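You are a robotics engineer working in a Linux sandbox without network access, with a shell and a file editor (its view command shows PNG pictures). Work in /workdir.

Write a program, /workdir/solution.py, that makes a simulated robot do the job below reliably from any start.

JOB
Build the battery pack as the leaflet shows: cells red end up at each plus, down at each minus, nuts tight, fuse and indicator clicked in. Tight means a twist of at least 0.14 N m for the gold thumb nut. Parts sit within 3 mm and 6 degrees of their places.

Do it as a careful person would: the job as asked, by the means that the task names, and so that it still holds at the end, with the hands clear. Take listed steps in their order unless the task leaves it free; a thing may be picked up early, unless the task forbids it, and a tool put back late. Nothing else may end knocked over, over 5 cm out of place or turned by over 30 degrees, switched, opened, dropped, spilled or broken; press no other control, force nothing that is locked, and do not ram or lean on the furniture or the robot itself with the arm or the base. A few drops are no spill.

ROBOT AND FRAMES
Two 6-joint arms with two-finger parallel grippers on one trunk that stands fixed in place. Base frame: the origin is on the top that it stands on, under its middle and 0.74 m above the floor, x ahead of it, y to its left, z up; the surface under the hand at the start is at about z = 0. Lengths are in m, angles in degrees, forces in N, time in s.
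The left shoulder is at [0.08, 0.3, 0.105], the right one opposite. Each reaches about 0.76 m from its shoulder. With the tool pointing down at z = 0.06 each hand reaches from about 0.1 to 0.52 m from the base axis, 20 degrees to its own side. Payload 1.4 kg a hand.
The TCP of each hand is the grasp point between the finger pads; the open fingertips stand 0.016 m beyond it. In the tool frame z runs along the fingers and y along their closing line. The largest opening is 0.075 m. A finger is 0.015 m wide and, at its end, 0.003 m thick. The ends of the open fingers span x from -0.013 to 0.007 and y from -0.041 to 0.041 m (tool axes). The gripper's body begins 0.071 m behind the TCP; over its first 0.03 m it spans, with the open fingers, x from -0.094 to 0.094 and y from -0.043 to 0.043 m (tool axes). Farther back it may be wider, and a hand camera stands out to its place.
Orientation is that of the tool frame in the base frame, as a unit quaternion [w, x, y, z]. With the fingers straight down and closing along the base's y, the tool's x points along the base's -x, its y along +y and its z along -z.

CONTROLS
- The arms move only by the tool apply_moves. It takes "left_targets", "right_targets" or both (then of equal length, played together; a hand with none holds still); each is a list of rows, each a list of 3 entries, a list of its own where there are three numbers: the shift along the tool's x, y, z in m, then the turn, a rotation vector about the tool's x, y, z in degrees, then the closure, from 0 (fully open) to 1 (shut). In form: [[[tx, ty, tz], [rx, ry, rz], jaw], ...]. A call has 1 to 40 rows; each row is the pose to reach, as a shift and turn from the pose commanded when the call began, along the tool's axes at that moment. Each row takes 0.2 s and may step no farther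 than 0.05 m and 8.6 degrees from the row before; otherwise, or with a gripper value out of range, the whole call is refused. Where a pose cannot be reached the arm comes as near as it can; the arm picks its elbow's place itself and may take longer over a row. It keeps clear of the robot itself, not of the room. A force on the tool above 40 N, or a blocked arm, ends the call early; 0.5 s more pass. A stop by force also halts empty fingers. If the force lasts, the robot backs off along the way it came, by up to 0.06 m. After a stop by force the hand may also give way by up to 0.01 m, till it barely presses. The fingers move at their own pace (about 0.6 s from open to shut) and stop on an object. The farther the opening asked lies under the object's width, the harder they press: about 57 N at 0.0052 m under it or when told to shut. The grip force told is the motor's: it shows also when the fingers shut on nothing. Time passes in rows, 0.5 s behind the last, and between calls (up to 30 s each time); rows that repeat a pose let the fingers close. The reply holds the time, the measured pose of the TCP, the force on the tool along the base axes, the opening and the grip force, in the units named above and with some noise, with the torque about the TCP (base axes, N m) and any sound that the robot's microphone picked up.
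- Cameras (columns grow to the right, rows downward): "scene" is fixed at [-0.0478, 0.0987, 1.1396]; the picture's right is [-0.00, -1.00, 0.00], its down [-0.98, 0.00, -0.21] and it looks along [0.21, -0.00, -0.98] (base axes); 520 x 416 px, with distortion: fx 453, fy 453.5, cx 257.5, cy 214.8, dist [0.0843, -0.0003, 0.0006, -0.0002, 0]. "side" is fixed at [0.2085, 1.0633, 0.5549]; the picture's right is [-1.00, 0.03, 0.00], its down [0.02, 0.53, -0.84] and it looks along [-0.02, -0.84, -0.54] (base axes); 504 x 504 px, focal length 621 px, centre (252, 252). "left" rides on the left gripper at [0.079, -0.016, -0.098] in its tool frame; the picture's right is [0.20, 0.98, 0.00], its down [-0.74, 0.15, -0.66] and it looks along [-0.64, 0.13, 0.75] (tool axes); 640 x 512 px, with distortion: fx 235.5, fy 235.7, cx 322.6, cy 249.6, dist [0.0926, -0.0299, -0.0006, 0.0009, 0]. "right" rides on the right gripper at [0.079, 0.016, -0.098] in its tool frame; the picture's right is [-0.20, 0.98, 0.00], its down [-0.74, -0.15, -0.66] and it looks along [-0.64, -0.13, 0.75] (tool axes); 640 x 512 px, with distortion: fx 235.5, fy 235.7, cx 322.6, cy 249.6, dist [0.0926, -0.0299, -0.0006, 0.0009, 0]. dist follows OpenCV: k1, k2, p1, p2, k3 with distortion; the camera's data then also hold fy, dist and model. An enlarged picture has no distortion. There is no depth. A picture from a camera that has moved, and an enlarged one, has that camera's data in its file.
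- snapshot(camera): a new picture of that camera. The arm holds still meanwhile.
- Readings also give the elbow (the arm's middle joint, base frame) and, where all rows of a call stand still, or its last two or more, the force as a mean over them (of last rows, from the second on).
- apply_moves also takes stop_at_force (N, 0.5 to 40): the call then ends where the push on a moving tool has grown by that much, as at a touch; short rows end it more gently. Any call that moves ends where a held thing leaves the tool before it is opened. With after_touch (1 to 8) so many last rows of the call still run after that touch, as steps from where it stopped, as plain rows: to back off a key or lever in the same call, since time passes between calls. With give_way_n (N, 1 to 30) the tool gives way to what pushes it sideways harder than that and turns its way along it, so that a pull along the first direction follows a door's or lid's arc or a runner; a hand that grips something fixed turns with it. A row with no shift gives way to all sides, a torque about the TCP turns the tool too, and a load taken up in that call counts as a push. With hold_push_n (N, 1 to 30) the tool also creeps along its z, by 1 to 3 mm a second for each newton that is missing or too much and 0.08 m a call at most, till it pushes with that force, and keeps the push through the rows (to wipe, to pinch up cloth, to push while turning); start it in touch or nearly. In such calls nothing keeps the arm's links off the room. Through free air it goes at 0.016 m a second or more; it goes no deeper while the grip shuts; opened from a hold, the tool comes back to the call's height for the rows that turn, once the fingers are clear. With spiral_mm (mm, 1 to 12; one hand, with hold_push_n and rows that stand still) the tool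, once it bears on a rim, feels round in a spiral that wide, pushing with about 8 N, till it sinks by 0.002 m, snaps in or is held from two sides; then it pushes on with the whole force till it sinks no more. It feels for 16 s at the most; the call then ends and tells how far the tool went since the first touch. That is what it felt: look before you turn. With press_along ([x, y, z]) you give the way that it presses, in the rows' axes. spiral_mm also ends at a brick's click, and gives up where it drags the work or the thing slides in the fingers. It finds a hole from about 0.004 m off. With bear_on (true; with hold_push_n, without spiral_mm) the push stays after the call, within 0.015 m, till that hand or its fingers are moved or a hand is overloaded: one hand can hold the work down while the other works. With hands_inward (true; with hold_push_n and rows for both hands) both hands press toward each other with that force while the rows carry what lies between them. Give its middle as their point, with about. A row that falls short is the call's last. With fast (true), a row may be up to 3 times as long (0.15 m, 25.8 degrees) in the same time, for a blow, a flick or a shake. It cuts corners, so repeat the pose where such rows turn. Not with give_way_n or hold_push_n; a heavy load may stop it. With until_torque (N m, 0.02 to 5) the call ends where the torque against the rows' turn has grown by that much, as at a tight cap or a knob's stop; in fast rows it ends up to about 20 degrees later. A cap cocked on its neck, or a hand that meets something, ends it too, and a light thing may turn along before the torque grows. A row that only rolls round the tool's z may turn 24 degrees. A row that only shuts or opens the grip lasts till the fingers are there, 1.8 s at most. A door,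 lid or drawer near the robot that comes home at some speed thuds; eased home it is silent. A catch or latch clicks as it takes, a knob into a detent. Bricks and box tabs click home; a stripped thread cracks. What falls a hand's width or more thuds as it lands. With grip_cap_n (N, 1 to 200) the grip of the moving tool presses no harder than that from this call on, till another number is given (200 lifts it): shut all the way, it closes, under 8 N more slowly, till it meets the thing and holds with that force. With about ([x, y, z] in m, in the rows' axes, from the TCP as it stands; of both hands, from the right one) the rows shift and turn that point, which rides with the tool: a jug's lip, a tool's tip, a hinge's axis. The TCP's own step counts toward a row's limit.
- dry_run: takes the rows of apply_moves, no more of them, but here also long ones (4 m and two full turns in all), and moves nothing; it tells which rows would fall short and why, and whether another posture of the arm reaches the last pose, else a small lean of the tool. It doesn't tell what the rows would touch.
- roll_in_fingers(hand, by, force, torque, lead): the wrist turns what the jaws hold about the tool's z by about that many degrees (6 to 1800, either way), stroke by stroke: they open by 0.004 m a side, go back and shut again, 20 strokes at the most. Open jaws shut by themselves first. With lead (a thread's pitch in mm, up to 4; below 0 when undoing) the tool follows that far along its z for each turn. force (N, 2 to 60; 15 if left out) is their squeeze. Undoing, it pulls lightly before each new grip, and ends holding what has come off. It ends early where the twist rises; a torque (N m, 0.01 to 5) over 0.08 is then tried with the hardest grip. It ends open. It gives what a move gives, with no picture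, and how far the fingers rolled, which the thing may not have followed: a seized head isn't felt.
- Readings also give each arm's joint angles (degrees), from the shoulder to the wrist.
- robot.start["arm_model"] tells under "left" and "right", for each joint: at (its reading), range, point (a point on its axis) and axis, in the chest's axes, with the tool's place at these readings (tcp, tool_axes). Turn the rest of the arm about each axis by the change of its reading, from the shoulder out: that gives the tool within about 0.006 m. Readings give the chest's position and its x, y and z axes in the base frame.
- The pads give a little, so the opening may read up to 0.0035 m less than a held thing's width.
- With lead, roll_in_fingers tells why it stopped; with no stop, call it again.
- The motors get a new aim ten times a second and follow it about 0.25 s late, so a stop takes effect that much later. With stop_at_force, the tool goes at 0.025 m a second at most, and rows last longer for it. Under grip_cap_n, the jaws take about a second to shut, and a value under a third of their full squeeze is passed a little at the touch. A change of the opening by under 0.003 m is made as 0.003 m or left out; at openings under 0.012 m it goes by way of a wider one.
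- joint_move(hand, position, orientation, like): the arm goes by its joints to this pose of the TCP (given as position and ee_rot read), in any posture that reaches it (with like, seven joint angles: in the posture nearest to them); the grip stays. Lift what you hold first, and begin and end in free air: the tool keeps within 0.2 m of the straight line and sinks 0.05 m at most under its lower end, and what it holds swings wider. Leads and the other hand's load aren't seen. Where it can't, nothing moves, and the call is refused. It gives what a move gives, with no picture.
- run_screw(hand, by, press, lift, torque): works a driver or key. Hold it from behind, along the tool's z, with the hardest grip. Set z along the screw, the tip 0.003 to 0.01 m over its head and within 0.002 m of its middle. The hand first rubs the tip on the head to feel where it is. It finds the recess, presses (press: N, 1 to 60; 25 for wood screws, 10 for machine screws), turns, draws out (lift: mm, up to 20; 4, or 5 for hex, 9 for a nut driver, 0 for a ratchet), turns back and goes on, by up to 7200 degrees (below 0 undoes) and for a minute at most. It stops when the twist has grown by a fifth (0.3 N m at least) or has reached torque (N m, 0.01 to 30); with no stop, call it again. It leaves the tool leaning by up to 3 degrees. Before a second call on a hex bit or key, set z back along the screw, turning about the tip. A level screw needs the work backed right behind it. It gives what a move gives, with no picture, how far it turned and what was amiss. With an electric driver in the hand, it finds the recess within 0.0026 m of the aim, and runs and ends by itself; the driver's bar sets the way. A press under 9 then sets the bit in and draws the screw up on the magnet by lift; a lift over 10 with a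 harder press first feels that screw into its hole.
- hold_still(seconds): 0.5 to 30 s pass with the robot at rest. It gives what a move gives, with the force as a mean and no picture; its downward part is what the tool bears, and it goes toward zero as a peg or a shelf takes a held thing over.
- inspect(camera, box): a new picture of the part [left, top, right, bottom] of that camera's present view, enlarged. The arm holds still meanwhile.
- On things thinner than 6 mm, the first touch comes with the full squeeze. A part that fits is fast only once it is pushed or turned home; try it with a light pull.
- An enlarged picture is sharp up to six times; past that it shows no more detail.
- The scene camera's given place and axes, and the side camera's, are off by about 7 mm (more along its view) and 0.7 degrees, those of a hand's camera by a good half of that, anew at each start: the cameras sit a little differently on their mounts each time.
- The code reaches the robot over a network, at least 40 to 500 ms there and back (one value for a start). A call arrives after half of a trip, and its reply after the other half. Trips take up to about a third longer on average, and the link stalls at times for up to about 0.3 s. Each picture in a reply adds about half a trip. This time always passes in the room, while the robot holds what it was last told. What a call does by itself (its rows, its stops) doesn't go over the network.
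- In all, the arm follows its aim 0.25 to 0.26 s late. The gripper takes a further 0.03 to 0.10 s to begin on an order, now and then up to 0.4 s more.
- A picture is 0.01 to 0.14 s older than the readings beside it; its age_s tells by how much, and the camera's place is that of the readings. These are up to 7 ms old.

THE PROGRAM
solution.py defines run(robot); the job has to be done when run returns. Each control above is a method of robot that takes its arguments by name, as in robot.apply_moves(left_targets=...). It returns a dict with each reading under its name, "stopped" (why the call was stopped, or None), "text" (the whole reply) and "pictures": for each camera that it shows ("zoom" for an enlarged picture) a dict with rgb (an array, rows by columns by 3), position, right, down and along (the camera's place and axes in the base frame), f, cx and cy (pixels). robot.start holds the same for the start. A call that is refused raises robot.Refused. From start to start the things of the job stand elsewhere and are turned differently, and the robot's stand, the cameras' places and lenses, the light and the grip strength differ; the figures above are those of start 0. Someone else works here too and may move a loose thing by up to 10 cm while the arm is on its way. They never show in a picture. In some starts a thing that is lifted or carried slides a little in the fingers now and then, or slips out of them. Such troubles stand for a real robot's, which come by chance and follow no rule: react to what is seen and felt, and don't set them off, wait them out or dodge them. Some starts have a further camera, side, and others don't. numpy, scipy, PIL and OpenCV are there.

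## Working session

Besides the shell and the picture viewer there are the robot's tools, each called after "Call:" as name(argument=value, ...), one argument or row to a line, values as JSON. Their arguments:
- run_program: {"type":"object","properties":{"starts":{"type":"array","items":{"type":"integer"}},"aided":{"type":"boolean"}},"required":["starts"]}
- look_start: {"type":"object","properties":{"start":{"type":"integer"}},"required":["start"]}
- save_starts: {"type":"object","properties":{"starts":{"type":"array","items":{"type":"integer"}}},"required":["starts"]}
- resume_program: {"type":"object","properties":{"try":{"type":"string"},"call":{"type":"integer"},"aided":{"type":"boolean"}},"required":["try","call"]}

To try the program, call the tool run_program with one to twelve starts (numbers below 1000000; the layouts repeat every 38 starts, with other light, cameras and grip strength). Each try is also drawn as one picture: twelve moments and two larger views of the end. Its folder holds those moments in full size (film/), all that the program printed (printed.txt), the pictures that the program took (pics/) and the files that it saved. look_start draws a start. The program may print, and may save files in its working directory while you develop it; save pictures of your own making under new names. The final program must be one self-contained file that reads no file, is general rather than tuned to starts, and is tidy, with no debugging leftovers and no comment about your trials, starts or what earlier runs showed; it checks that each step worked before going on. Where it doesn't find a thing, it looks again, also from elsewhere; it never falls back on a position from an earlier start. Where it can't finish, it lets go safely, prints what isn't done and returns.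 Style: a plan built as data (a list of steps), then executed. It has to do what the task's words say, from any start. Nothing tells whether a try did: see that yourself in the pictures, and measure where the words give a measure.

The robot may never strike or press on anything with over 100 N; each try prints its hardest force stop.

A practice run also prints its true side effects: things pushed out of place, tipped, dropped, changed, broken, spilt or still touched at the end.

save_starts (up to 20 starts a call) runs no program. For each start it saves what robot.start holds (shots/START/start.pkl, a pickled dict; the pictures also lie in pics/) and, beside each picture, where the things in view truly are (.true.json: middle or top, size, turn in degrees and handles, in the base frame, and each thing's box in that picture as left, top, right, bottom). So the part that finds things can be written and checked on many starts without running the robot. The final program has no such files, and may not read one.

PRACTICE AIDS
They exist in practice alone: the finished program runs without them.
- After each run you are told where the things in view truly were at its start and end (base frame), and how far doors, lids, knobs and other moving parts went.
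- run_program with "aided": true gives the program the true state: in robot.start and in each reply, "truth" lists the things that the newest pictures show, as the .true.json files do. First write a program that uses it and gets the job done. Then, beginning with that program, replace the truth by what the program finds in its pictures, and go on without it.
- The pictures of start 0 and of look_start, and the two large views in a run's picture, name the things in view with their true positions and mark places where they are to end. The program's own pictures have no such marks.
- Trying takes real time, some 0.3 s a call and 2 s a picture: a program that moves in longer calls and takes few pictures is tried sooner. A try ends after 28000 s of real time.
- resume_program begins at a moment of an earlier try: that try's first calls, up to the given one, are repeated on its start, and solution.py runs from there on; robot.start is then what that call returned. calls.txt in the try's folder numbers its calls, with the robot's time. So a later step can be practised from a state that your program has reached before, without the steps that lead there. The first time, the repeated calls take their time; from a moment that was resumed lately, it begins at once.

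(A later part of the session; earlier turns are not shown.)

Call:
resume_program(
  try="016_start4",
  call=433,
  aided=true,
)

```text
start 4: the program ran to its end; ended at 843 s after 223 calls; force stops 0; side effects: none; picture: runs/020_start4/film.png
truly, at the start (base frame, m): pack base middle [0.264, 0.012, 0.046], turned 93.0 degrees; lithium cell middle [0.353, -0.147, 0.037], turned -65.0 degrees; lithium cell middle [0.375, -0.194, 0.037], turned -65.0 degrees; lithium cell middle [0.397, -0.242, 0.037], turned -65.0 degrees; lithium cell middle [0.402, -0.125, 0.037], turned -65.0 degrees; lithium cell middle [0.424, -0.172, 0.037], turned -65.0 degrees; lithium cell middle [0.446, -0.219, 0.037], turned -65.0 degrees; spacer frame middle [0.382, 0.33, 0.02], turned -100.0 degrees; contact bridge middle [0.451, 0.318, 0.021], turned -100.0 degrees; gold thumb nut middle [0.186, 0.005, 0.007], turned 18.0 degrees; gold thumb nut middle [0.182, -0.107, 0.007], turned -96.0 degrees; plug-in fuse middle [0.234, 0.372, 0.005], turned 91.0 degrees; charge indicator middle [0.308, 0.294, 0.008], turned -123.0 degrees; frame rest middle [0.417, 0.324, 0.008], turned -100.0 degrees; cell block middle [0.4, -0.183, 0.008], turned -65.0 degrees; fuse holder middle [0.255, 0.275, 0.005], turned -90.0 degrees
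truly, at the end (base frame, m): pack base middle [0.265, 0.011, 0.046], turned 93.0 degrees; lithium cell middle [0.262, 0.046, 0.04], turned -12.0 degrees; lithium cell middle [0.261, 0.069, 0.04], turned -37.0 degrees; spacer frame middle [0.265, 0.011, 0.052], turned -87.0 degrees; contact bridge middle [0.264, 0.011, 0.078], turned 93.0 degrees; gold thumb nut middle [0.26, 0.093, 0.089], turned 56.0 degrees; gold thumb nut middle [0.27, -0.071, 0.09], turned -131.0 degrees; plug-in fuse middle [0.234, 0.372, 0.005], turned 91.0 degrees; charge indicator middle [0.308, 0.294, 0.008], turned -123.0 degrees; fuse holder middle [0.255, 0.275, 0.005], turned -90.0 degrees; keypad board middle [0.29, -0.585, 0.027], turned -90.0 degrees; frame rest middle [0.417, 0.324, 0.008], turned -100.0 degrees; plate rest middle [0.33, -0.585, 0.009], turned -90.0 degrees; cell block middle [0.399, -0.183, 0.008], turned -65.0 degrees; switch plate middle [0.37, -0.585, 0.021], turned -90.0 degrees; leaflet middle [0.604, 0.033, 0.133], turned -91.0 degrees
 d0.3 a0.1
0.07 turned 240.0 h 85.64 [('pa', 0.046, 94.0, 0), ('co', 0.078, 94.0, 0), ('go', 0.093, 70.0, 0), ('go', 0.09, -47.0, 0)]
    v117 c535 l bas 1.00/28 d0.3 a0.0; bri 1.00/91 d0.3 a0.1; nut 0.78/95 d0.3 a0.1
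0.06 turned 240.0 h 84.94 [('pa', 0.046, 94.0, 0), ('co', 0.078, 94.0, 0), ('go', 0.093, -168.0, 0), ('go', 0.09, -47.0, 0)]
    v118 c545 l bas 1.00/58 d0.5 a0.1; bri 1.00/94 d0.2 a0.1; nut 0.76/95 d0.3 a0.1
0.04 turned 240.0 h 84.45 [('pa', 0.046, 94.0, 0), ('co', 0.078, 94.0, 0), ('go', 0.092, -46.0, 0), ('go', 0.09, -47.0, 0)]
    v119 c555 l bas 1.00/28 d0.2 a0.0; bri 1.00/92 d0.1 a0.0; nut 0.76/95 d0.3 a0.1
0.05 turned 240.0 h 83.88 [('pa', 0.046, 94.0, 0), ('co', 0.078, 94.0, 0), ('go', 0.091, 75.0, 0), ('go', 0.09, -47.0, 0)]
    v120 c565 l bas 1.00/58 d0.2 a0.0; bri 1.00/91 d0.1 a0.0; nut 0.77/95 d0.4 a0.1
0.03 turned 240.0 h 82.99 [('pa', 0.046, 94.0, 0), ('co', 0.078, 94.0, 0), ('go', 0.091, -163.0, 0), ('go', 0.09, -47.0, 0)]
    v121 c575 l bas 1.00/60 d0.4 a0.0; bri 0.99/91 d0.1 a0.0; nut 0.76/95 d0.2 a0.1
0.03 turned 170.0 h 82.61 [('pa', 0.046, 93.0, 0), ('co', 0.078, 94.0, 0), ('go', 0.09, 28.0, 0), ('go', 0.09, -47.0, 0)]
    v122 c580 l bas 1.00/182 d0.2 a0.1; bri 0.98/214 d0.2 a0.1; nut 0.87/56 d0.2 a0.0
NUT 0.08190433586911906 900
    v123 c601 l bas 1.00/29 d0.1 a0.0; bri 0.99/92 d0.1 a0.0; nut 0.79/94 d0.2 a0.1
0.03 0.05 0.06 -0.02 0.04 0.04 0.05 0.05 0.04 0.05 0.05 0.00 0.04 0.00 turned 224.0 h 81.98 [('pa', 0.046, 93.0, 0), ('co', 0.078, 94.0, 0), ('go', 0.09, 165.0, 0), ('go', 0.09, -47.0, 0)]
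    v124 c615 l bas 1.00/28 d0.2 a0.0; bri 0.99/87 d0.6 a0.1; nut 0.79/95 d0.4 a0.1
0.00 0.04 -0.01 0.07 0.06 0.14 0.25 turned 112.0 h 81.64 [('pa', 0.046, 93.0, 0), ('co', 0.078, 94.0, 0), ('go', 0.089, 56.0, 0), ('go', 0.09, -47.0, 0)]
    v125 c622 r bas 0.98/407 d0.9 a0.2; bri 0.98/268 d0.3 a0.2; nut 0.69/71 d0.1 a0.1
NUT -0.08215043737861132 500
    v126 c639 r bas 0.84/363 d0.9 a0.2; bri 0.95/172 d0.2 a0.0; nut 0.74/94 d0.2 a0.2
0.10 0.08 0.06 0.11 0.12 0.13 0.20 0.13 0.16 0.18 0.25 turned 88.0 h 81.96 [('pa', 0.046, 93.0, 0), ('co', 0.078, 93.0, 0), ('go', 0.089, 56.0, 0), ('go', 0.09, -131.0, 0)]
    v127 c646 l bas 1.00/181 d0.6 a0.1; bri 0.97/204 d0.4 a0.1; nut 0.89/57 d0.3 a0.1
NUT 0.08180970822512311 40
    v128 c653 l bas 1.00/30 d0.0 a0.0; bri 0.98/86 d0.4 a0.1; nut 0.77/95 d0.6 a0.1
0.33 turned 8.0 h 82.06 [('pa', 0.046, 93.0, 0), ('co', 0.078, 93.0, 0), ('go', 0.089, 56.0, 0), ('go', 0.09, -131.0, 0)]
CALL 656
```

```bash
cd /workdir; grep -v '^    v' runs/020_start4/printed.txt | cut -c1-300 | head -18
```

```text
NUT -0.08215294286858892 460
0.01 turned 234.0 h 83.00 [('pa', 0.046, 94.0, 0), ('co', 0.078, 93.0, 0), ('go', 0.007, 18.0, 0), ('go', 0.09, 176.0, 0)]
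0.01 turned 226.0 h 82.28 [('pa', 0.046, 94.0, 0), ('co', 0.078, 94.0, 0), ('go', 0.007, 18.0, 0), ('go', 0.09, -47.0, 0)]
  plan nut L+0@7 c 456 t 608.2
  plan nut L+0@7 c 464 t 627.4
    in hand [-0.11  0.3  -0.26 -0.2  -0.05 -0.08] 0.0198
  plan nut L+0@7 c 474 t 639.3
    first 5.9 F [-0.2 -1.4  1.7]
    down 5.9 F [ 0.1  0.4 -1. ]
    seen 5.7 F [ 0.1  0.4 -1. ]
[('pa', 0.046, 94.0, 0), ('co', 0.078, 94.0, 0), ('go', 0.095, 66.0, 0), ('go', 0.09, -47.0, 0)]
NUT 0.08175980397599966 1850
0.08 turned 240.0 h 87.16 [('pa', 0.046, 94.0, 0), ('co', 0.078, 94.0, 0), ('go', 0.095, -173.0, 0), ('go', 0.09, -47.0, 0)]
0.05 turned 240.0 h 86.52 [('pa', 0.046, 94.0, 0), ('co', 0.078, 94.0, 0), ('go', 0.094, -50.0, 0), ('go', 0.09, -47.0, 0)]
0.07 turned 240.0 h 85.64 [('pa', 0.046, 94.0, 0), ('co', 0.078, 94.0, 0), ('go', 0.093, 70.0, 0), ('go', 0.09, -47.0, 0)]
0.06 turned 240.0 h 84.94 [('pa', 0.046, 94.0, 0), ('co', 0.078, 94.0, 0), ('go', 0.093, -168.0, 0), ('go', 0.09, -47.0, 0)]
0.04 turned 240.0 h 84.45 [('pa', 0.046, 94.0, 0), ('co', 0.078, 94.0, 0), ('go', 0.092, -46.0, 0), ('go', 0.09, -47.0, 0)]
0.05 turned 240.0 h 83.88 [('pa', 0.046, 94.0, 0), ('co', 0.078, 94.0, 0), ('go', 0.091, 75.0, 0), ('go', 0.09, -47.0, 0)]
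```

```bash
cd /workdir && ls && wc -l src/*.py dev/*.py && cat src/a_geom.py src/b_sight.py
```

```text
dev
pics
runs
shots
solution.py
src
start0
view
   190 src/a_geom.py
   351 src/b_sight.py
   157 src/c_parts.py
   168 src/d_belief.py
   104 src/e_arm.py
   166 src/f_bench.py
   102 src/g_eyes.py
   213 src/h_plan.py
   199 src/j_work.py
    13 dev/an1.py
    50 dev/armfit.py
    20 dev/armfit2.py
    37 dev/armfit3.py
    21 dev/armfit4.py
    28 dev/bundle.py
    85 dev/drv.py
    36 dev/geo.py
    44 dev/geo2.py
    18 dev/geo3.py
    32 dev/geo4.py
     9 dev/geo5.py
    16 dev/kin0.py
    11 dev/mont.py
    29 dev/nutx.py
    47 dev/off.py
    36 dev/opt.py
    24 dev/rect.py
     9 dev/survey.py
    25 dev/survey2.py
    18 dev/t1.py
     8 dev/t2.py
    16 dev/why.py
    78 dev/xl2.py
    94 dev/xlib.py
  2454 total
import math

import cv2
import numpy as np
from scipy.spatial.transform import Rotation

# ---------------------------------------------------------------- geometry

MM = 0.001
X, Y, Z = np.eye(3)
DOWN = np.diag([-1.0, 1.0, -1.0])


def unit(v):
    v = np.asarray(v, float)
    return v / np.linalg.norm(v)


def rot(axis, deg):
    """The turn about an axis by one angle, or by each of many."""
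    x, y, z = unit(axis)
    K = np.array([[0, -z, y], [z, 0, -x], [-y, x, 0]])
    a = np.radians(np.asarray(deg, float))[..., None, None]
    return np.eye(3) + np.sin(a) * K + (1 - np.cos(a)) * (K @ K)


def rot_of(vec):
    return cv2.Rodrigues(np.array(vec, float))[0]


def vec_of(R):
    return Rotation.from_matrix(R).as_rotvec()


def pose(p=(0, 0, 0), R=np.eye(3)):
    p, R = np.asarray(p, float), np.asarray(R, float)
    T = np.zeros(np.broadcast_shapes(p.shape[:-1], R.shape[:-2]) + (4, 4))
    T[..., :3, :3], T[..., :3, 3], T[..., 3, 3] = R, p, 1
    return T


def spin(axis, deg):
    return pose(R=rot(axis, deg))


def inv(T):
    R = np.swapaxes(T[..., :3, :3], -1, -2)
    return pose(-(R @ T[..., :3, 3:])[..., 0], R)


def carry(T, points):
    return np.asarray(points, float) @ T[:3, :3].T + T[:3, 3]


def shifted(T, d):
    return pose(T[..., :3, 3] + d, T[..., :3, :3])


def nudge(T, step):
    """A pose shifted and turned in its own frame."""
    return T @ pose(step[:3], rot_of(step[3:]))


def offset(A, B):
    """The nudge that takes A to B."""
    D = inv(A) @ B
    return np.r_[D[:3, 3], vec_of(D[:3, :3])]


def blend(A, B, s):
    return nudge(A, s * offset(A, B))


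def gap(A, B):
    """Distance (m) and angle (degrees) between two poses."""
    cos = (np.trace(A[:3, :3].T @ B[:3, :3]) - 1) / 2
    return float(np.linalg.norm(A[:3, 3] - B[:3, 3])), math.degrees(math.acos(min(1, max(-1, cos))))


def angle(a, b):
    return math.degrees(math.acos(min(1, max(-1, float(unit(a) @ unit(b))))))


def wrap(deg):
    return (deg + 180) % 360 - 180


def yaw_of(T):
    return math.degrees(math.atan2(T[1, 0], T[0, 0]))


def flat(x, y, z, yaw):
    return pose((x, y, z), rot(Z, yaw))


def adjoint(T):
    """Turns a nudge in the frame T into the same nudge in T's parent frame."""
    R, (x, y, z) = T[:3, :3], T[:3, 3]
    A = np.zeros((6, 6))
    A[:3, :3] = A[3:, 3:] = R
    A[:3, 3:] = np.array([[0, -z, y], [z, 0, -x], [-y, x, 0]]) @ R
    return A


def spread_of(shift, turn, R=np.eye(3)):
    """A covariance from likely shifts (mm) and turns (degrees), for a thing turned by R from their axes."""
    A = adjoint(pose(R=R.T))
    return A @ np.diag(np.r_[np.broadcast_to(shift, 3) * MM, np.radians(np.broadcast_to(turn, 3))] ** 2) @ A.T


# -------------------------------------------------------------- kinematics

class Chain:
    """One arm's six joints (degrees), measured out from the robot's arm model."""

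    def __init__(self, model, chest):
        keep = [0, 1, 3, 4, 5, 6]
        points = np.array(model["point"], float)[keep]
        axes = np.array([unit(model["axis"][j]) for j in keep])
        tcp = np.array(model["tcp"], float)
        self.limits = np.array(model["range"], float)[keep]
        square = [0, 0, 90, 90, 90, 0]
        for j, k in enumerate(keep):
            R = rot(axes[j], square[j] - model["at"][k])
            points[j + 1:] = points[j] + (points[j + 1:] - points[j]) @ R.T
            axes[j + 1:] = axes[j + 1:] @ R.T
            tcp = points[j] + R @ (tcp - points[j])
        points, tcp = points + chest, tcp + chest
        self.foot = np.r_[points[0, :2], 0]
        self.sense = np.sign([axes[0, 2], axes[4, 0], axes[5, 2]])
        self.shoulder = np.array([points[1, 0] - points[0, 0], points[1, 2]])
        fore = points[3] - points[2]
        self.lengths = np.array([points[2, 2] - points[1, 2], math.hypot(fore[0], fore[2]),
                                 points[3, 2] - points[4, 2]])
        self.crook = math.degrees(math.atan2(fore[0], fore[2])) - 90
        self.wrist = np.array([tcp[0] - points[5, 0], 0, tcp[2] - points[4, 2]])

    def links(self, q):
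        """The shoulder, elbow, wrist and wrist centre, and the tool's pose."""
        q = np.asarray(q, float)
        swing = rot(Z, self.sense[0] * q[..., 0])
        pitch = np.cumsum(q[..., 1:4], -1)
        a = np.radians(pitch + [0, self.crook, 0])
        steps = self.lengths[:, None] * np.stack([np.sin(a), np.cos(a)], -1)
        plane = self.shoulder + np.cumsum(np.concatenate([0 * steps[..., :1, :], steps], -2), -2)
        joints = plane[..., :1] * swing[..., None, :, 0] + plane[..., 1:] * Z + self.foot
        R = (swing @ rot(Y, pitch[..., 2] - 180) @ rot(X, self.sense[1] * (q[..., 4] - 90))
             @ rot(Z, self.sense[2] * q[..., 5]))
        return joints, pose(joints[..., 3, :] + R @ self.wrist, R @ DOWN)

    def tool(self, q):
        return self.links(q)[1]

    def solve(self, T):
        """The elbow-up joint angles for tool poses, whatever the limits (too far gives a wild elbow)."""
        R = T[..., :3, :3] @ DOWN
        centre = T[..., :3, 3] - R @ self.wrist - self.foot
        swing = np.degrees(np.arctan2(centre[..., 1], centre[..., 0]))
        M = rot(Z, -swing) @ R
        pitch = (np.degrees(np.arctan2(M[..., 0, 2], M[..., 2, 2])) + 250) % 360 - 70
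        side = -np.degrees(np.arcsin(np.clip(M[..., 1, 2], -1, 1)))
        roll = np.degrees(np.arctan2(M[..., 1, 0], M[..., 1, 1]))
        upper, fore, neck = self.lengths
        r = np.hypot(centre[..., 0], centre[..., 1]) - neck * np.sin(np.radians(pitch)) - self.shoulder[0]
        h = centre[..., 2] - neck * np.cos(np.radians(pitch)) - self.shoulder[1]
        cos = (r * r + h * h - upper ** 2 - fore ** 2) / (2 * upper * fore)
        bend = np.arccos(np.clip(cos, -1, 1))
        lift = np.degrees(np.arctan2(r, h) - np.arctan2(fore * np.sin(bend), upper + fore * np.cos(bend)))
        elbow = np.degrees(bend) - self.crook
        return np.stack([self.sense[0] * swing, lift, np.where(cos < 0.97, elbow, -90), pitch - lift - elbow,
                         90 + self.sense[1] * side, self.sense[2] * roll], -1)

    def room(self, q):
        """Degrees to the nearest joint limit (below zero: beyond it); a straight wrist counts as one."""
        room = np.minimum(q - self.limits[:, 0], self.limits[:, 1] - q)
        return (room - [0, 0, 0, 0, 12, 0]).min(-1)

    def loads(self, q):
        """Roughly the torques (N m) that the arm's weight puts on its joints."""
        joints, T = self.links(q)
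        swing = rot(Z, self.sense[0] * q[..., 0])
        hand = T[..., :3, 3] + T[..., :3, :3] @ [-0.02, 0, -0.09]
        out = lambda p: ((p - self.foot) * swing[..., 0]).sum(-1)
        r = [out(joints[..., k, :]) for k in range(4)] + [out(hand)]
        moment = np.cross(hand - joints[..., 3, :], -9.0 * Z)
        side_axis = (swing @ rot(Y, q[..., 1:4].sum(-1) - 180))[..., 0] * self.sense[1]
        wrist = 4.0 * (r[3] - r[2]) + 9.0 * (r[4] - r[2])
        elbow = wrist + 22.0 * (r[2] - r[1])
        return np.stack([0 * wrist, elbow + 34.0 * (r[1] - r[0]), elbow, wrist, (moment * side_axis).sum(-1),
                         -(moment * T[..., :3, 2]).sum(-1) * self.sense[2]], -1)
import math

import cv2
import numpy as np
from scipy.linalg import block_diag
from scipy.spatial import ConvexHull

from a_geom import *

# ------------------------------------------------------------------- sight

# What rises from outside an outline to inside it: weights for log red, green and blue, and its full value.
CUES = {"red": (1.3, -1.3, 0, 1.3), "teal": (-1.4, 1.4, 0, 1.1), "yellow": (0.6, 0.6, -1.2, 1.5),
        "gold": (1.6, 0.4, -2.0, 1.6), "orange": (1.1, 0, -1.1, 0.9), "blue": (-1.1, 0, 1.1, 0.9),
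        "green": (-3.0, 3.0, 0, 9), "hole": (-0.6, -0.6, 1.2, 1.5), "dark": (-0.9, -0.9, -0.9, 99),
        "bright": (0.9, 0.9, 0.9, 99), "any": (0, 0, 0, 0), "none": (0, 0, 0, 0)}
GLARE = math.log(218 + 12)
EDGE_TRUST = 0.3
EDGE_SWELL = 0.6


class View:
    """A picture with its camera."""

    def __init__(self, picture):
        self.rgb = picture["rgb"]
        axes = np.array([picture["right"], picture["down"], picture["along"]], float).T
        u, _, vt = np.linalg.svd(axes)
        self.told = pose(picture["position"], u @ vt)
        self.pose = self.told
        self.f = np.array([picture["f"], picture.get("fy", picture["f"])], float)
        self.c = np.array([picture["cx"], picture["cy"]], float)
        self.dist = np.array(picture.get("dist", np.zeros(5)), float)
        self.size = np.array(self.rgb.shape[1::-1])
        self.smooth = cv2.GaussianBlur(self.rgb.astype(np.float32), (0, 0), 0.8)

    def pixels(self, points):
        """Pixels of points given in the camera's frame."""
        x = points[:, :2] / np.maximum(points[:, 2:], 1e-3)
        if self.dist.any():
            r2 = np.minimum((x * x).sum(1, keepdims=True), 3.0)
            x = x * (1 + self.dist[0] * r2 + self.dist[1] * r2 * r2)
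        return x * self.f + self.c

    def project(self, points):
        return self.pixels(carry(inv(self.pose), np.atleast_2d(points)))

    def rays(self, uv):
        """Directions in the base frame through pixels."""
        seen = (np.atleast_2d(np.asarray(uv, float)) - self.c) / self.f
        x = seen
        for _ in range(8 if self.dist.any() else 0):
            r2 = np.minimum((x * x).sum(1, keepdims=True), 3.0)
            x = seen / (1 + self.dist[0] * r2 + self.dist[1] * r2 * r2)
        return np.c_[x, np.ones(len(x))] @ self.pose[:3, :3].T

    def at_height(self, uv, z):
        d = self.rays(uv)
        return self.pose[:3, 3] + d * ((z - self.pose[2, 3]) / np.minimum(d[:, 2:], -1e-3))

    def within(self, uv, margin=0):
        return ((uv >= margin) & (uv <= self.size - 1 - margin)).all(-1)


class Solid:
    """A convex piece of a thing, given by its corners in mm."""

    def __init__(self, corners, cue):
        self.corners = np.asarray(corners, float) * MM
        self.cue = cue
        self.hull = ConvexHull(self.corners)
        self.planes = np.unique(self.hull.equations.round(7), axis=0)
        self.middle = (self.corners.min(0) + self.corners.max(0)) / 2
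        self.half = self.corners.max(0) - self.middle
        self.radius = np.linalg.norm(self.corners - self.middle, axis=1).max()

    def distance(self, points, far):
        """How far points are outside it, at the least; exact enough up to far."""
        d = np.linalg.norm(np.maximum(np.abs(points - self.middle) - self.half, 0), axis=1)
        near = d < far
        if near.any():
            faces = (points[near] @ self.planes[:, :3].T + self.planes[:, 3]).max(1)
            d[near] = np.where(d[near] > 0, np.maximum(d[near], faces), faces)
        return d

    def skin(self, spacing):
        """Points all over its surface, its corners first."""
        points = [self.corners]
        for a, b, c in self.corners[self.hull.simplices]:
            n = math.ceil(2 * max(np.linalg.norm(b - a), np.linalg.norm(c - a)) / spacing)
            i, j = np.triu_indices(n + 1)
            points.append(a + np.outer(i / n, b - a) + np.outer(1 - j / n, c - a))
        points = np.vstack(points)
        cells = np.rint((points - self.middle) / (self.half / np.ceil(self.half / spacing)))
        return points[np.unique(cells, axis=0, return_index=True)[1]]

    def crossing(self, eye, points, grow=0.0):
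        """Which rays from the eye through the points meet it, and where first (1: at the point)."""
        d = points - eye
        to = self.middle - eye
        near = to @ to - (d @ to) ** 2 / (d * d).sum(1) < (self.radius + abs(grow)) ** 2
        hit, first = np.zeros(len(d), bool), np.full(len(d), np.inf)
        if near.any():
            slope = d[near] @ self.planes[:, :3].T
            t = (grow - self.planes[:, 3] - self.planes[:, :3] @ eye) / np.where(slope == 0, 1e-12, slope)
            enter = np.where(slope < 0, t, -np.inf).max(1)
            leave = np.where(slope >= 0, t, np.inf).min(1)
            hit[near] = (enter < leave) & (leave > 0)
            first[near] = enter
        return hit, first


class Mark:
    """A flat outline on a thing (mm, anticlockwise from outside), maybe seen through a window."""

    def __init__(self, outline, cue, window=None):
        self.outline = np.asarray(outline, float) * MM
        self.cue = cue
        self.window = None if window is None else np.asarray(window, float) * MM
        spokes = self.outline - self.outline.mean(0)
        self.normal = unit(np.cross(spokes, np.roll(spokes, -1, 0)).sum(0))


class Shape:
    def __init__(self, solids, marks=()):
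        self.solids, self.marks = list(solids), list(marks)
        self.corners = np.vstack([s.corners for s in self.solids])
        self.middle = (self.corners.min(0) + self.corners.max(0)) / 2
        self.half = self.corners.max(0) - self.middle
        self.radius = float(np.linalg.norm(self.half))

    def distance(self, points, far):
        d = np.full(len(points), far)
        near = (np.abs(points - self.middle) < self.half + far).all(1)
        if near.any():
            d[near] = np.min([solid.distance(points[near], far) for solid in self.solids], 0)
        return d


def ring(x, y, z, r, n=24, phase=0.0):
    a = np.radians(phase) + np.arange(n) * 2 * math.pi / n
    return np.c_[x + r * np.cos(a), y + r * np.sin(a), np.full(n, float(z))]


def oblong(x, y, z, length, width, round_by=0.0):
    signs = ((1, 1), (-1, 1), (-1, -1), (1, -1))
    steps = (0, 30, 60, 90) if round_by else (0,)
    return np.array([[x + i * (length / 2 - round_by) + round_by * math.cos(math.radians(90 * k + a)),
                      y + j * (width / 2 - round_by) + round_by * math.sin(math.radians(90 * k + a)), z]
                     for k, (i, j) in enumerate(signs) for a in steps])


def block(x, y, z0, z1, length, width, cue, round_by=0.0, bevel=0.0):
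    layers = [(z0 + bevel, 0), (z1 - bevel, 0)] + ([(z0, bevel), (z1, bevel)] if bevel else [])
    return Solid(np.vstack([oblong(x, y, z, length - 2 * b, width - 2 * b, max(round_by - b, 0))
                            for z, b in layers]), cue)


def turned(x, y, profile, cue, n=24, phase=0.0):
    return Solid(np.vstack([ring(x, y, z, r, n, phase) for z, r in profile]), cue)


def along_outline(loop, uv, spacing):
    """Points at even spacing in the picture round a closed loop, and the loop's direction there."""
    step = np.roll(loop, -1, 0) - loop
    length = np.linalg.norm(np.roll(uv, -1, 0) - uv, axis=1)
    ends = np.cumsum(length)
    count = int(min(max(ends[-1] / spacing, 8), 400))
    s = (np.arange(count) + 0.5) * ends[-1] / count
    k = np.minimum(np.searchsorted(ends, s), len(loop) - 1)
    part = 1 - (ends[k] - s) / np.maximum(length[k], 1e-9)
    return loop[k] + step[k] * part[:, None], step[k]


def seen_through(eye, points, loop):
    """Which rays from the eye through the points pass inside a convex loop."""
    sides = np.cross(loop - eye, np.roll(loop, -1, 0) - eye)
    side = (points - eye) @ sides.T
    return (side > 0).all(1) | (side < 0).all(1)


def outlines(view, shape, T, others=(), spacing=5.0):
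    """The shape's visible outline points at the pose T (camera frame).

    Gives the points (shape's frame), the outward normals in the picture and the cues."""
    eye = inv(T)[:3, 3]
    found = []

    def add(loop, cue, own=None, through=None, depth=None):
        uv = view.pixels(carry(T, loop))
        p, d = along_outline(loop, uv, spacing)
        if through is not None:
            keep = seen_through(eye, p, through)
            p, d = p[keep], d[keep]
        area = np.sum(uv[:, 0] * np.roll(uv[:, 1], -1) - uv[:, 1] * np.roll(uv[:, 0], -1))
        near = np.ones(len(p)) if depth is None else (depth[0] - eye) @ depth[1] / ((p - eye) @ depth[1])
        found.append((p, d * np.sign(area), [cue] * len(p), np.full(len(p), -1 if own is None else own), near))

    for k, solid in enumerate(shape.solids):
        local = carry(T, solid.corners)
        if solid.cue != "none" and local[:, 2].min() > 0.01:
            flat_uv = (local[:, :2] / local[:, 2:]).astype(np.float32)
            add(solid.corners[cv2.convexHull(flat_uv * 1000, returnPoints=False)[:, 0]], solid.cue, own=k)
    for mark in shape.marks:
        if unit(eye - mark.outline[0]) @ mark.normal > 0.15 and carry(T, mark.outline)[:, 2].min() > 0.01:
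            if mark.window is None:
                add(mark.outline, mark.cue)
            else:
                add(mark.outline, mark.cue, through=mark.window, depth=(mark.window[0], mark.normal))
                add(mark.window, mark.cue, through=mark.outline)
    if not found:
        return np.zeros((0, 3)), np.zeros((0, 2)), np.array([], str)
    p, d, cue, own, near = (np.concatenate([f[i] for f in found]) for i in range(5))
    local = carry(T, p)
    keep = view.within(view.pixels(local), 3)
    reach = np.linalg.norm(p - eye, axis=1)
    for k, solid in enumerate(shape.solids):
        hit, first = solid.crossing(eye, p)
        hidden = hit & (first < near - np.where(own < 0, 0.003, 0.0003) / reach)
        keep &= (own == k) | ~(hidden | (hit & (own >= 0) & (cue == solid.cue)))
    for other, where, grow in others:
        back = inv(where)
        there = carry(back, local)
        for solid in other.solids:
            hit, first = solid.crossing(back[:3, 3], there, grow)
            keep &= ~(hit & (first < near + grow / reach))
    p, d, cue, local = p[keep], d[keep], cue[keep], local[keep]
    ahead = local + d @ T[:3, :3].T * (1e-4 / np.linalg.norm(d, axis=1, keepdims=True))
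    t = view.pixels(ahead) - view.pixels(local)
    t /= np.maximum(np.linalg.norm(t, axis=1, keepdims=True), 1e-9)
    return p, np.c_[t[:, 1], -t[:, 0]], cue


def cue_match(inner, outer, cue):
    """How well the log colours on both sides of outline points (first axis) suit their cues."""
    kinds = np.array([CUES[c] for c in cue], np.float32)
    full = kinds[:, 3:]
    shiny = (np.asarray(cue) == "gold")[:, None]
    inside, outside = (np.clip(np.einsum("nkc,nc->nk", log, kinds[:, :3])
                               + shiny * 10 * np.maximum(log[..., 0] - GLARE, 0), -full, full) for log in (inner, outer))
    match, plain = inside - outside, ~kinds.any(1)
    match[plain] = np.linalg.norm((inner - outer)[plain], axis=2) * 1.5
    return match / 0.5


def sample(image, uv):
    uv = uv.astype(np.float32)
    return cv2.remap(image, uv[..., 0], uv[..., 1], cv2.INTER_LINEAR, borderMode=cv2.BORDER_REPLICATE)


def edges_along(view, uv, normal, cue, reach):
    """The strengths and exact places of the right kind of edges, pixel by pixel along each normal."""
    colour = sample(view.smooth, uv[:, None] + normal[:, None] * np.arange(-reach - 4, reach + 5)[None, :, None])
    slope = np.linalg.norm(colour[:, 4:-2] - colour[:, 2:-4], axis=2)
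    log = np.log(colour + 12)
    left, mid, right = slope[:, :-2], slope[:, 1:-1], slope[:, 2:]
    peak = (mid >= left) & (mid > right)
    strength = np.clip(cue_match(log[:, 2:-6], log[:, 6:-2], cue), 0, 1) * mid / (mid + 8) * peak
    return strength, np.arange(-reach, reach + 1) + 0.5 * (right - left) / np.maximum(2 * mid - left - right, 1e-6) * peak


def picture_slopes(view, T, p):
    """The pixels of a shape's points, and how they move as the shape is nudged."""
    local = carry(T, p)
    uv = view.pixels(local)
    by_shift = np.stack([view.pixels(local + 1e-5 * e) - uv for e in T[:3, :3].T], 2) / 1e-5
    return uv, np.concatenate([by_shift, np.cross(p[:, None], by_shift)], 2)


class Fit:
    """A shape's pose in a camera's frame, what the picture tells of it, and how well it matched."""

    def __init__(self, T, information=np.zeros((6, 6)), pull=np.zeros(6), score=0.0, count=0):
        self.T, self.information, self.pull, self.score, self.count = T, information, pull, score, count


class Fitter:
    """Lays a shape's outlines on a picture's edges, from a guess with the covariance spread."""

    def __init__(self, view, shape, guess, spread, others=()):
        self.view, self.shape, self.guess, self.spread, self.others = view, shape, guess, spread, others
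        self.prior = np.linalg.inv(spread)
        self.rng = np.random.default_rng(0)

    def search(self, T, scale, count, keep=1):
        """The best of many random poses round T, and how many pixels they were spread over."""
        view = self.view
        p, normal, cue = outlines(view, self.shape, T, self.others, spacing=9)
        if len(p) < 8:
            return [T], 0.0
        thin = slice(None, None, 1 + len(p) // 160)
        p, normal, cue = p[thin], normal[thin], cue[thin]
        uv, slopes = picture_slopes(view, T, p)
        trials = self.rng.standard_normal((count, 6)) @ np.linalg.cholesky(self.spread).T * scale
        trials[0] = 0
        at = np.einsum("nij,kj->nki", slopes, trials)
        loose = float(np.sqrt((at ** 2).mean()))
        depth = float(np.clip(loose / 3, 2.0, max(np.sqrt(np.linalg.eigvalsh(np.cov(uv.T))[0]) / 2, 2.0)))
        shrink = max(depth / 2, 1.0)
        small = cv2.resize(view.smooth, None, fx=1 / shrink, fy=1 / shrink, interpolation=cv2.INTER_AREA)
        log = np.log(small + 12)
        inner, outer = (sample(log, (at + (uv + side * depth * normal)[:, None] + 0.5) / shrink - 0.5)
                        for side in (-1, 1))
        total = trials + offset(self.guess, T)
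        merit = np.tanh(cue_match(inner, outer, cue)).mean(0) - 0.003 * ((total @ self.prior) * total).sum(1)
        best = []
        for k in np.argsort(-merit)[:60]:
            if len(best) < keep and merit[k] > 0.7 * merit.max() and all(
                    np.sqrt(((at[:, k] - at[:, j]) ** 2).mean()) > 0.6 * loose for j in best):
                best.append(k)
        return [nudge(T, trials[k]) for k in best or [0]], loose

    def polish(self, T, widths):
        prior = block_diag(self.prior, EDGE_SWELL ** -2)
        swell = 0.0
        for width in widths:
            p, normal, cue = outlines(self.view, self.shape, T, self.others)
            if len(p) < 10:
                return Fit(self.guess)
            uv, slopes = picture_slopes(self.view, T, p)
            J = np.c_[np.einsum("ni,nij->nj", normal, slopes), np.ones(len(p))]
            strength, place = edges_along(self.view, uv, normal, cue, int(3 * width) + 1)
            step, rows, behind = np.r_[np.zeros(6), swell], np.arange(len(p)), np.r_[offset(self.guess, T), 0]
            for _ in range(4):
                like = strength * np.exp(-0.5 * ((place - (J @ step)[:, None]) / width) ** 2)
                best = like.argmax(1)
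                weight = like[rows, best]
                information = (J.T * weight) @ J * EDGE_TRUST
                pull = (J.T * weight) @ place[rows, best] * EDGE_TRUST
                step = np.linalg.solve(information + prior, pull - prior @ behind)
            T, swell = nudge(T, step[:6]), step[6]
        share = information[:6, 6] / (information[6, 6] + prior[6, 6])
        return Fit(T, information[:6, :6] - np.outer(share, information[:6, 6]), (pull - information @ step)[:6],
                   float(np.minimum(weight / 0.5, 1).mean()), len(p))

    def fit(self):
        starts, loose = self.search(self.guess, 1.3, 1500, keep=3)
        fits = []
        for T in starts if loose > 2.5 else [self.guess]:
            scale, left = 1.3, loose
            while left > 6:
                scale, left = scale * 0.45, left * 0.45
                T = self.search(T, scale, 500)[0][0]
            fits.append(self.polish(T, np.geomspace(np.clip(loose / 2, 3, 14), 1.2, 3 if loose < 6 else 7)))
            if fits[-1].score > 0.9:
                break
        return max(fits, key=lambda fit: fit.score)


def fit_shape(view, shape, guess, spread, others=()):
    return Fitter(view, shape, guess, spread, others).fit()
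```

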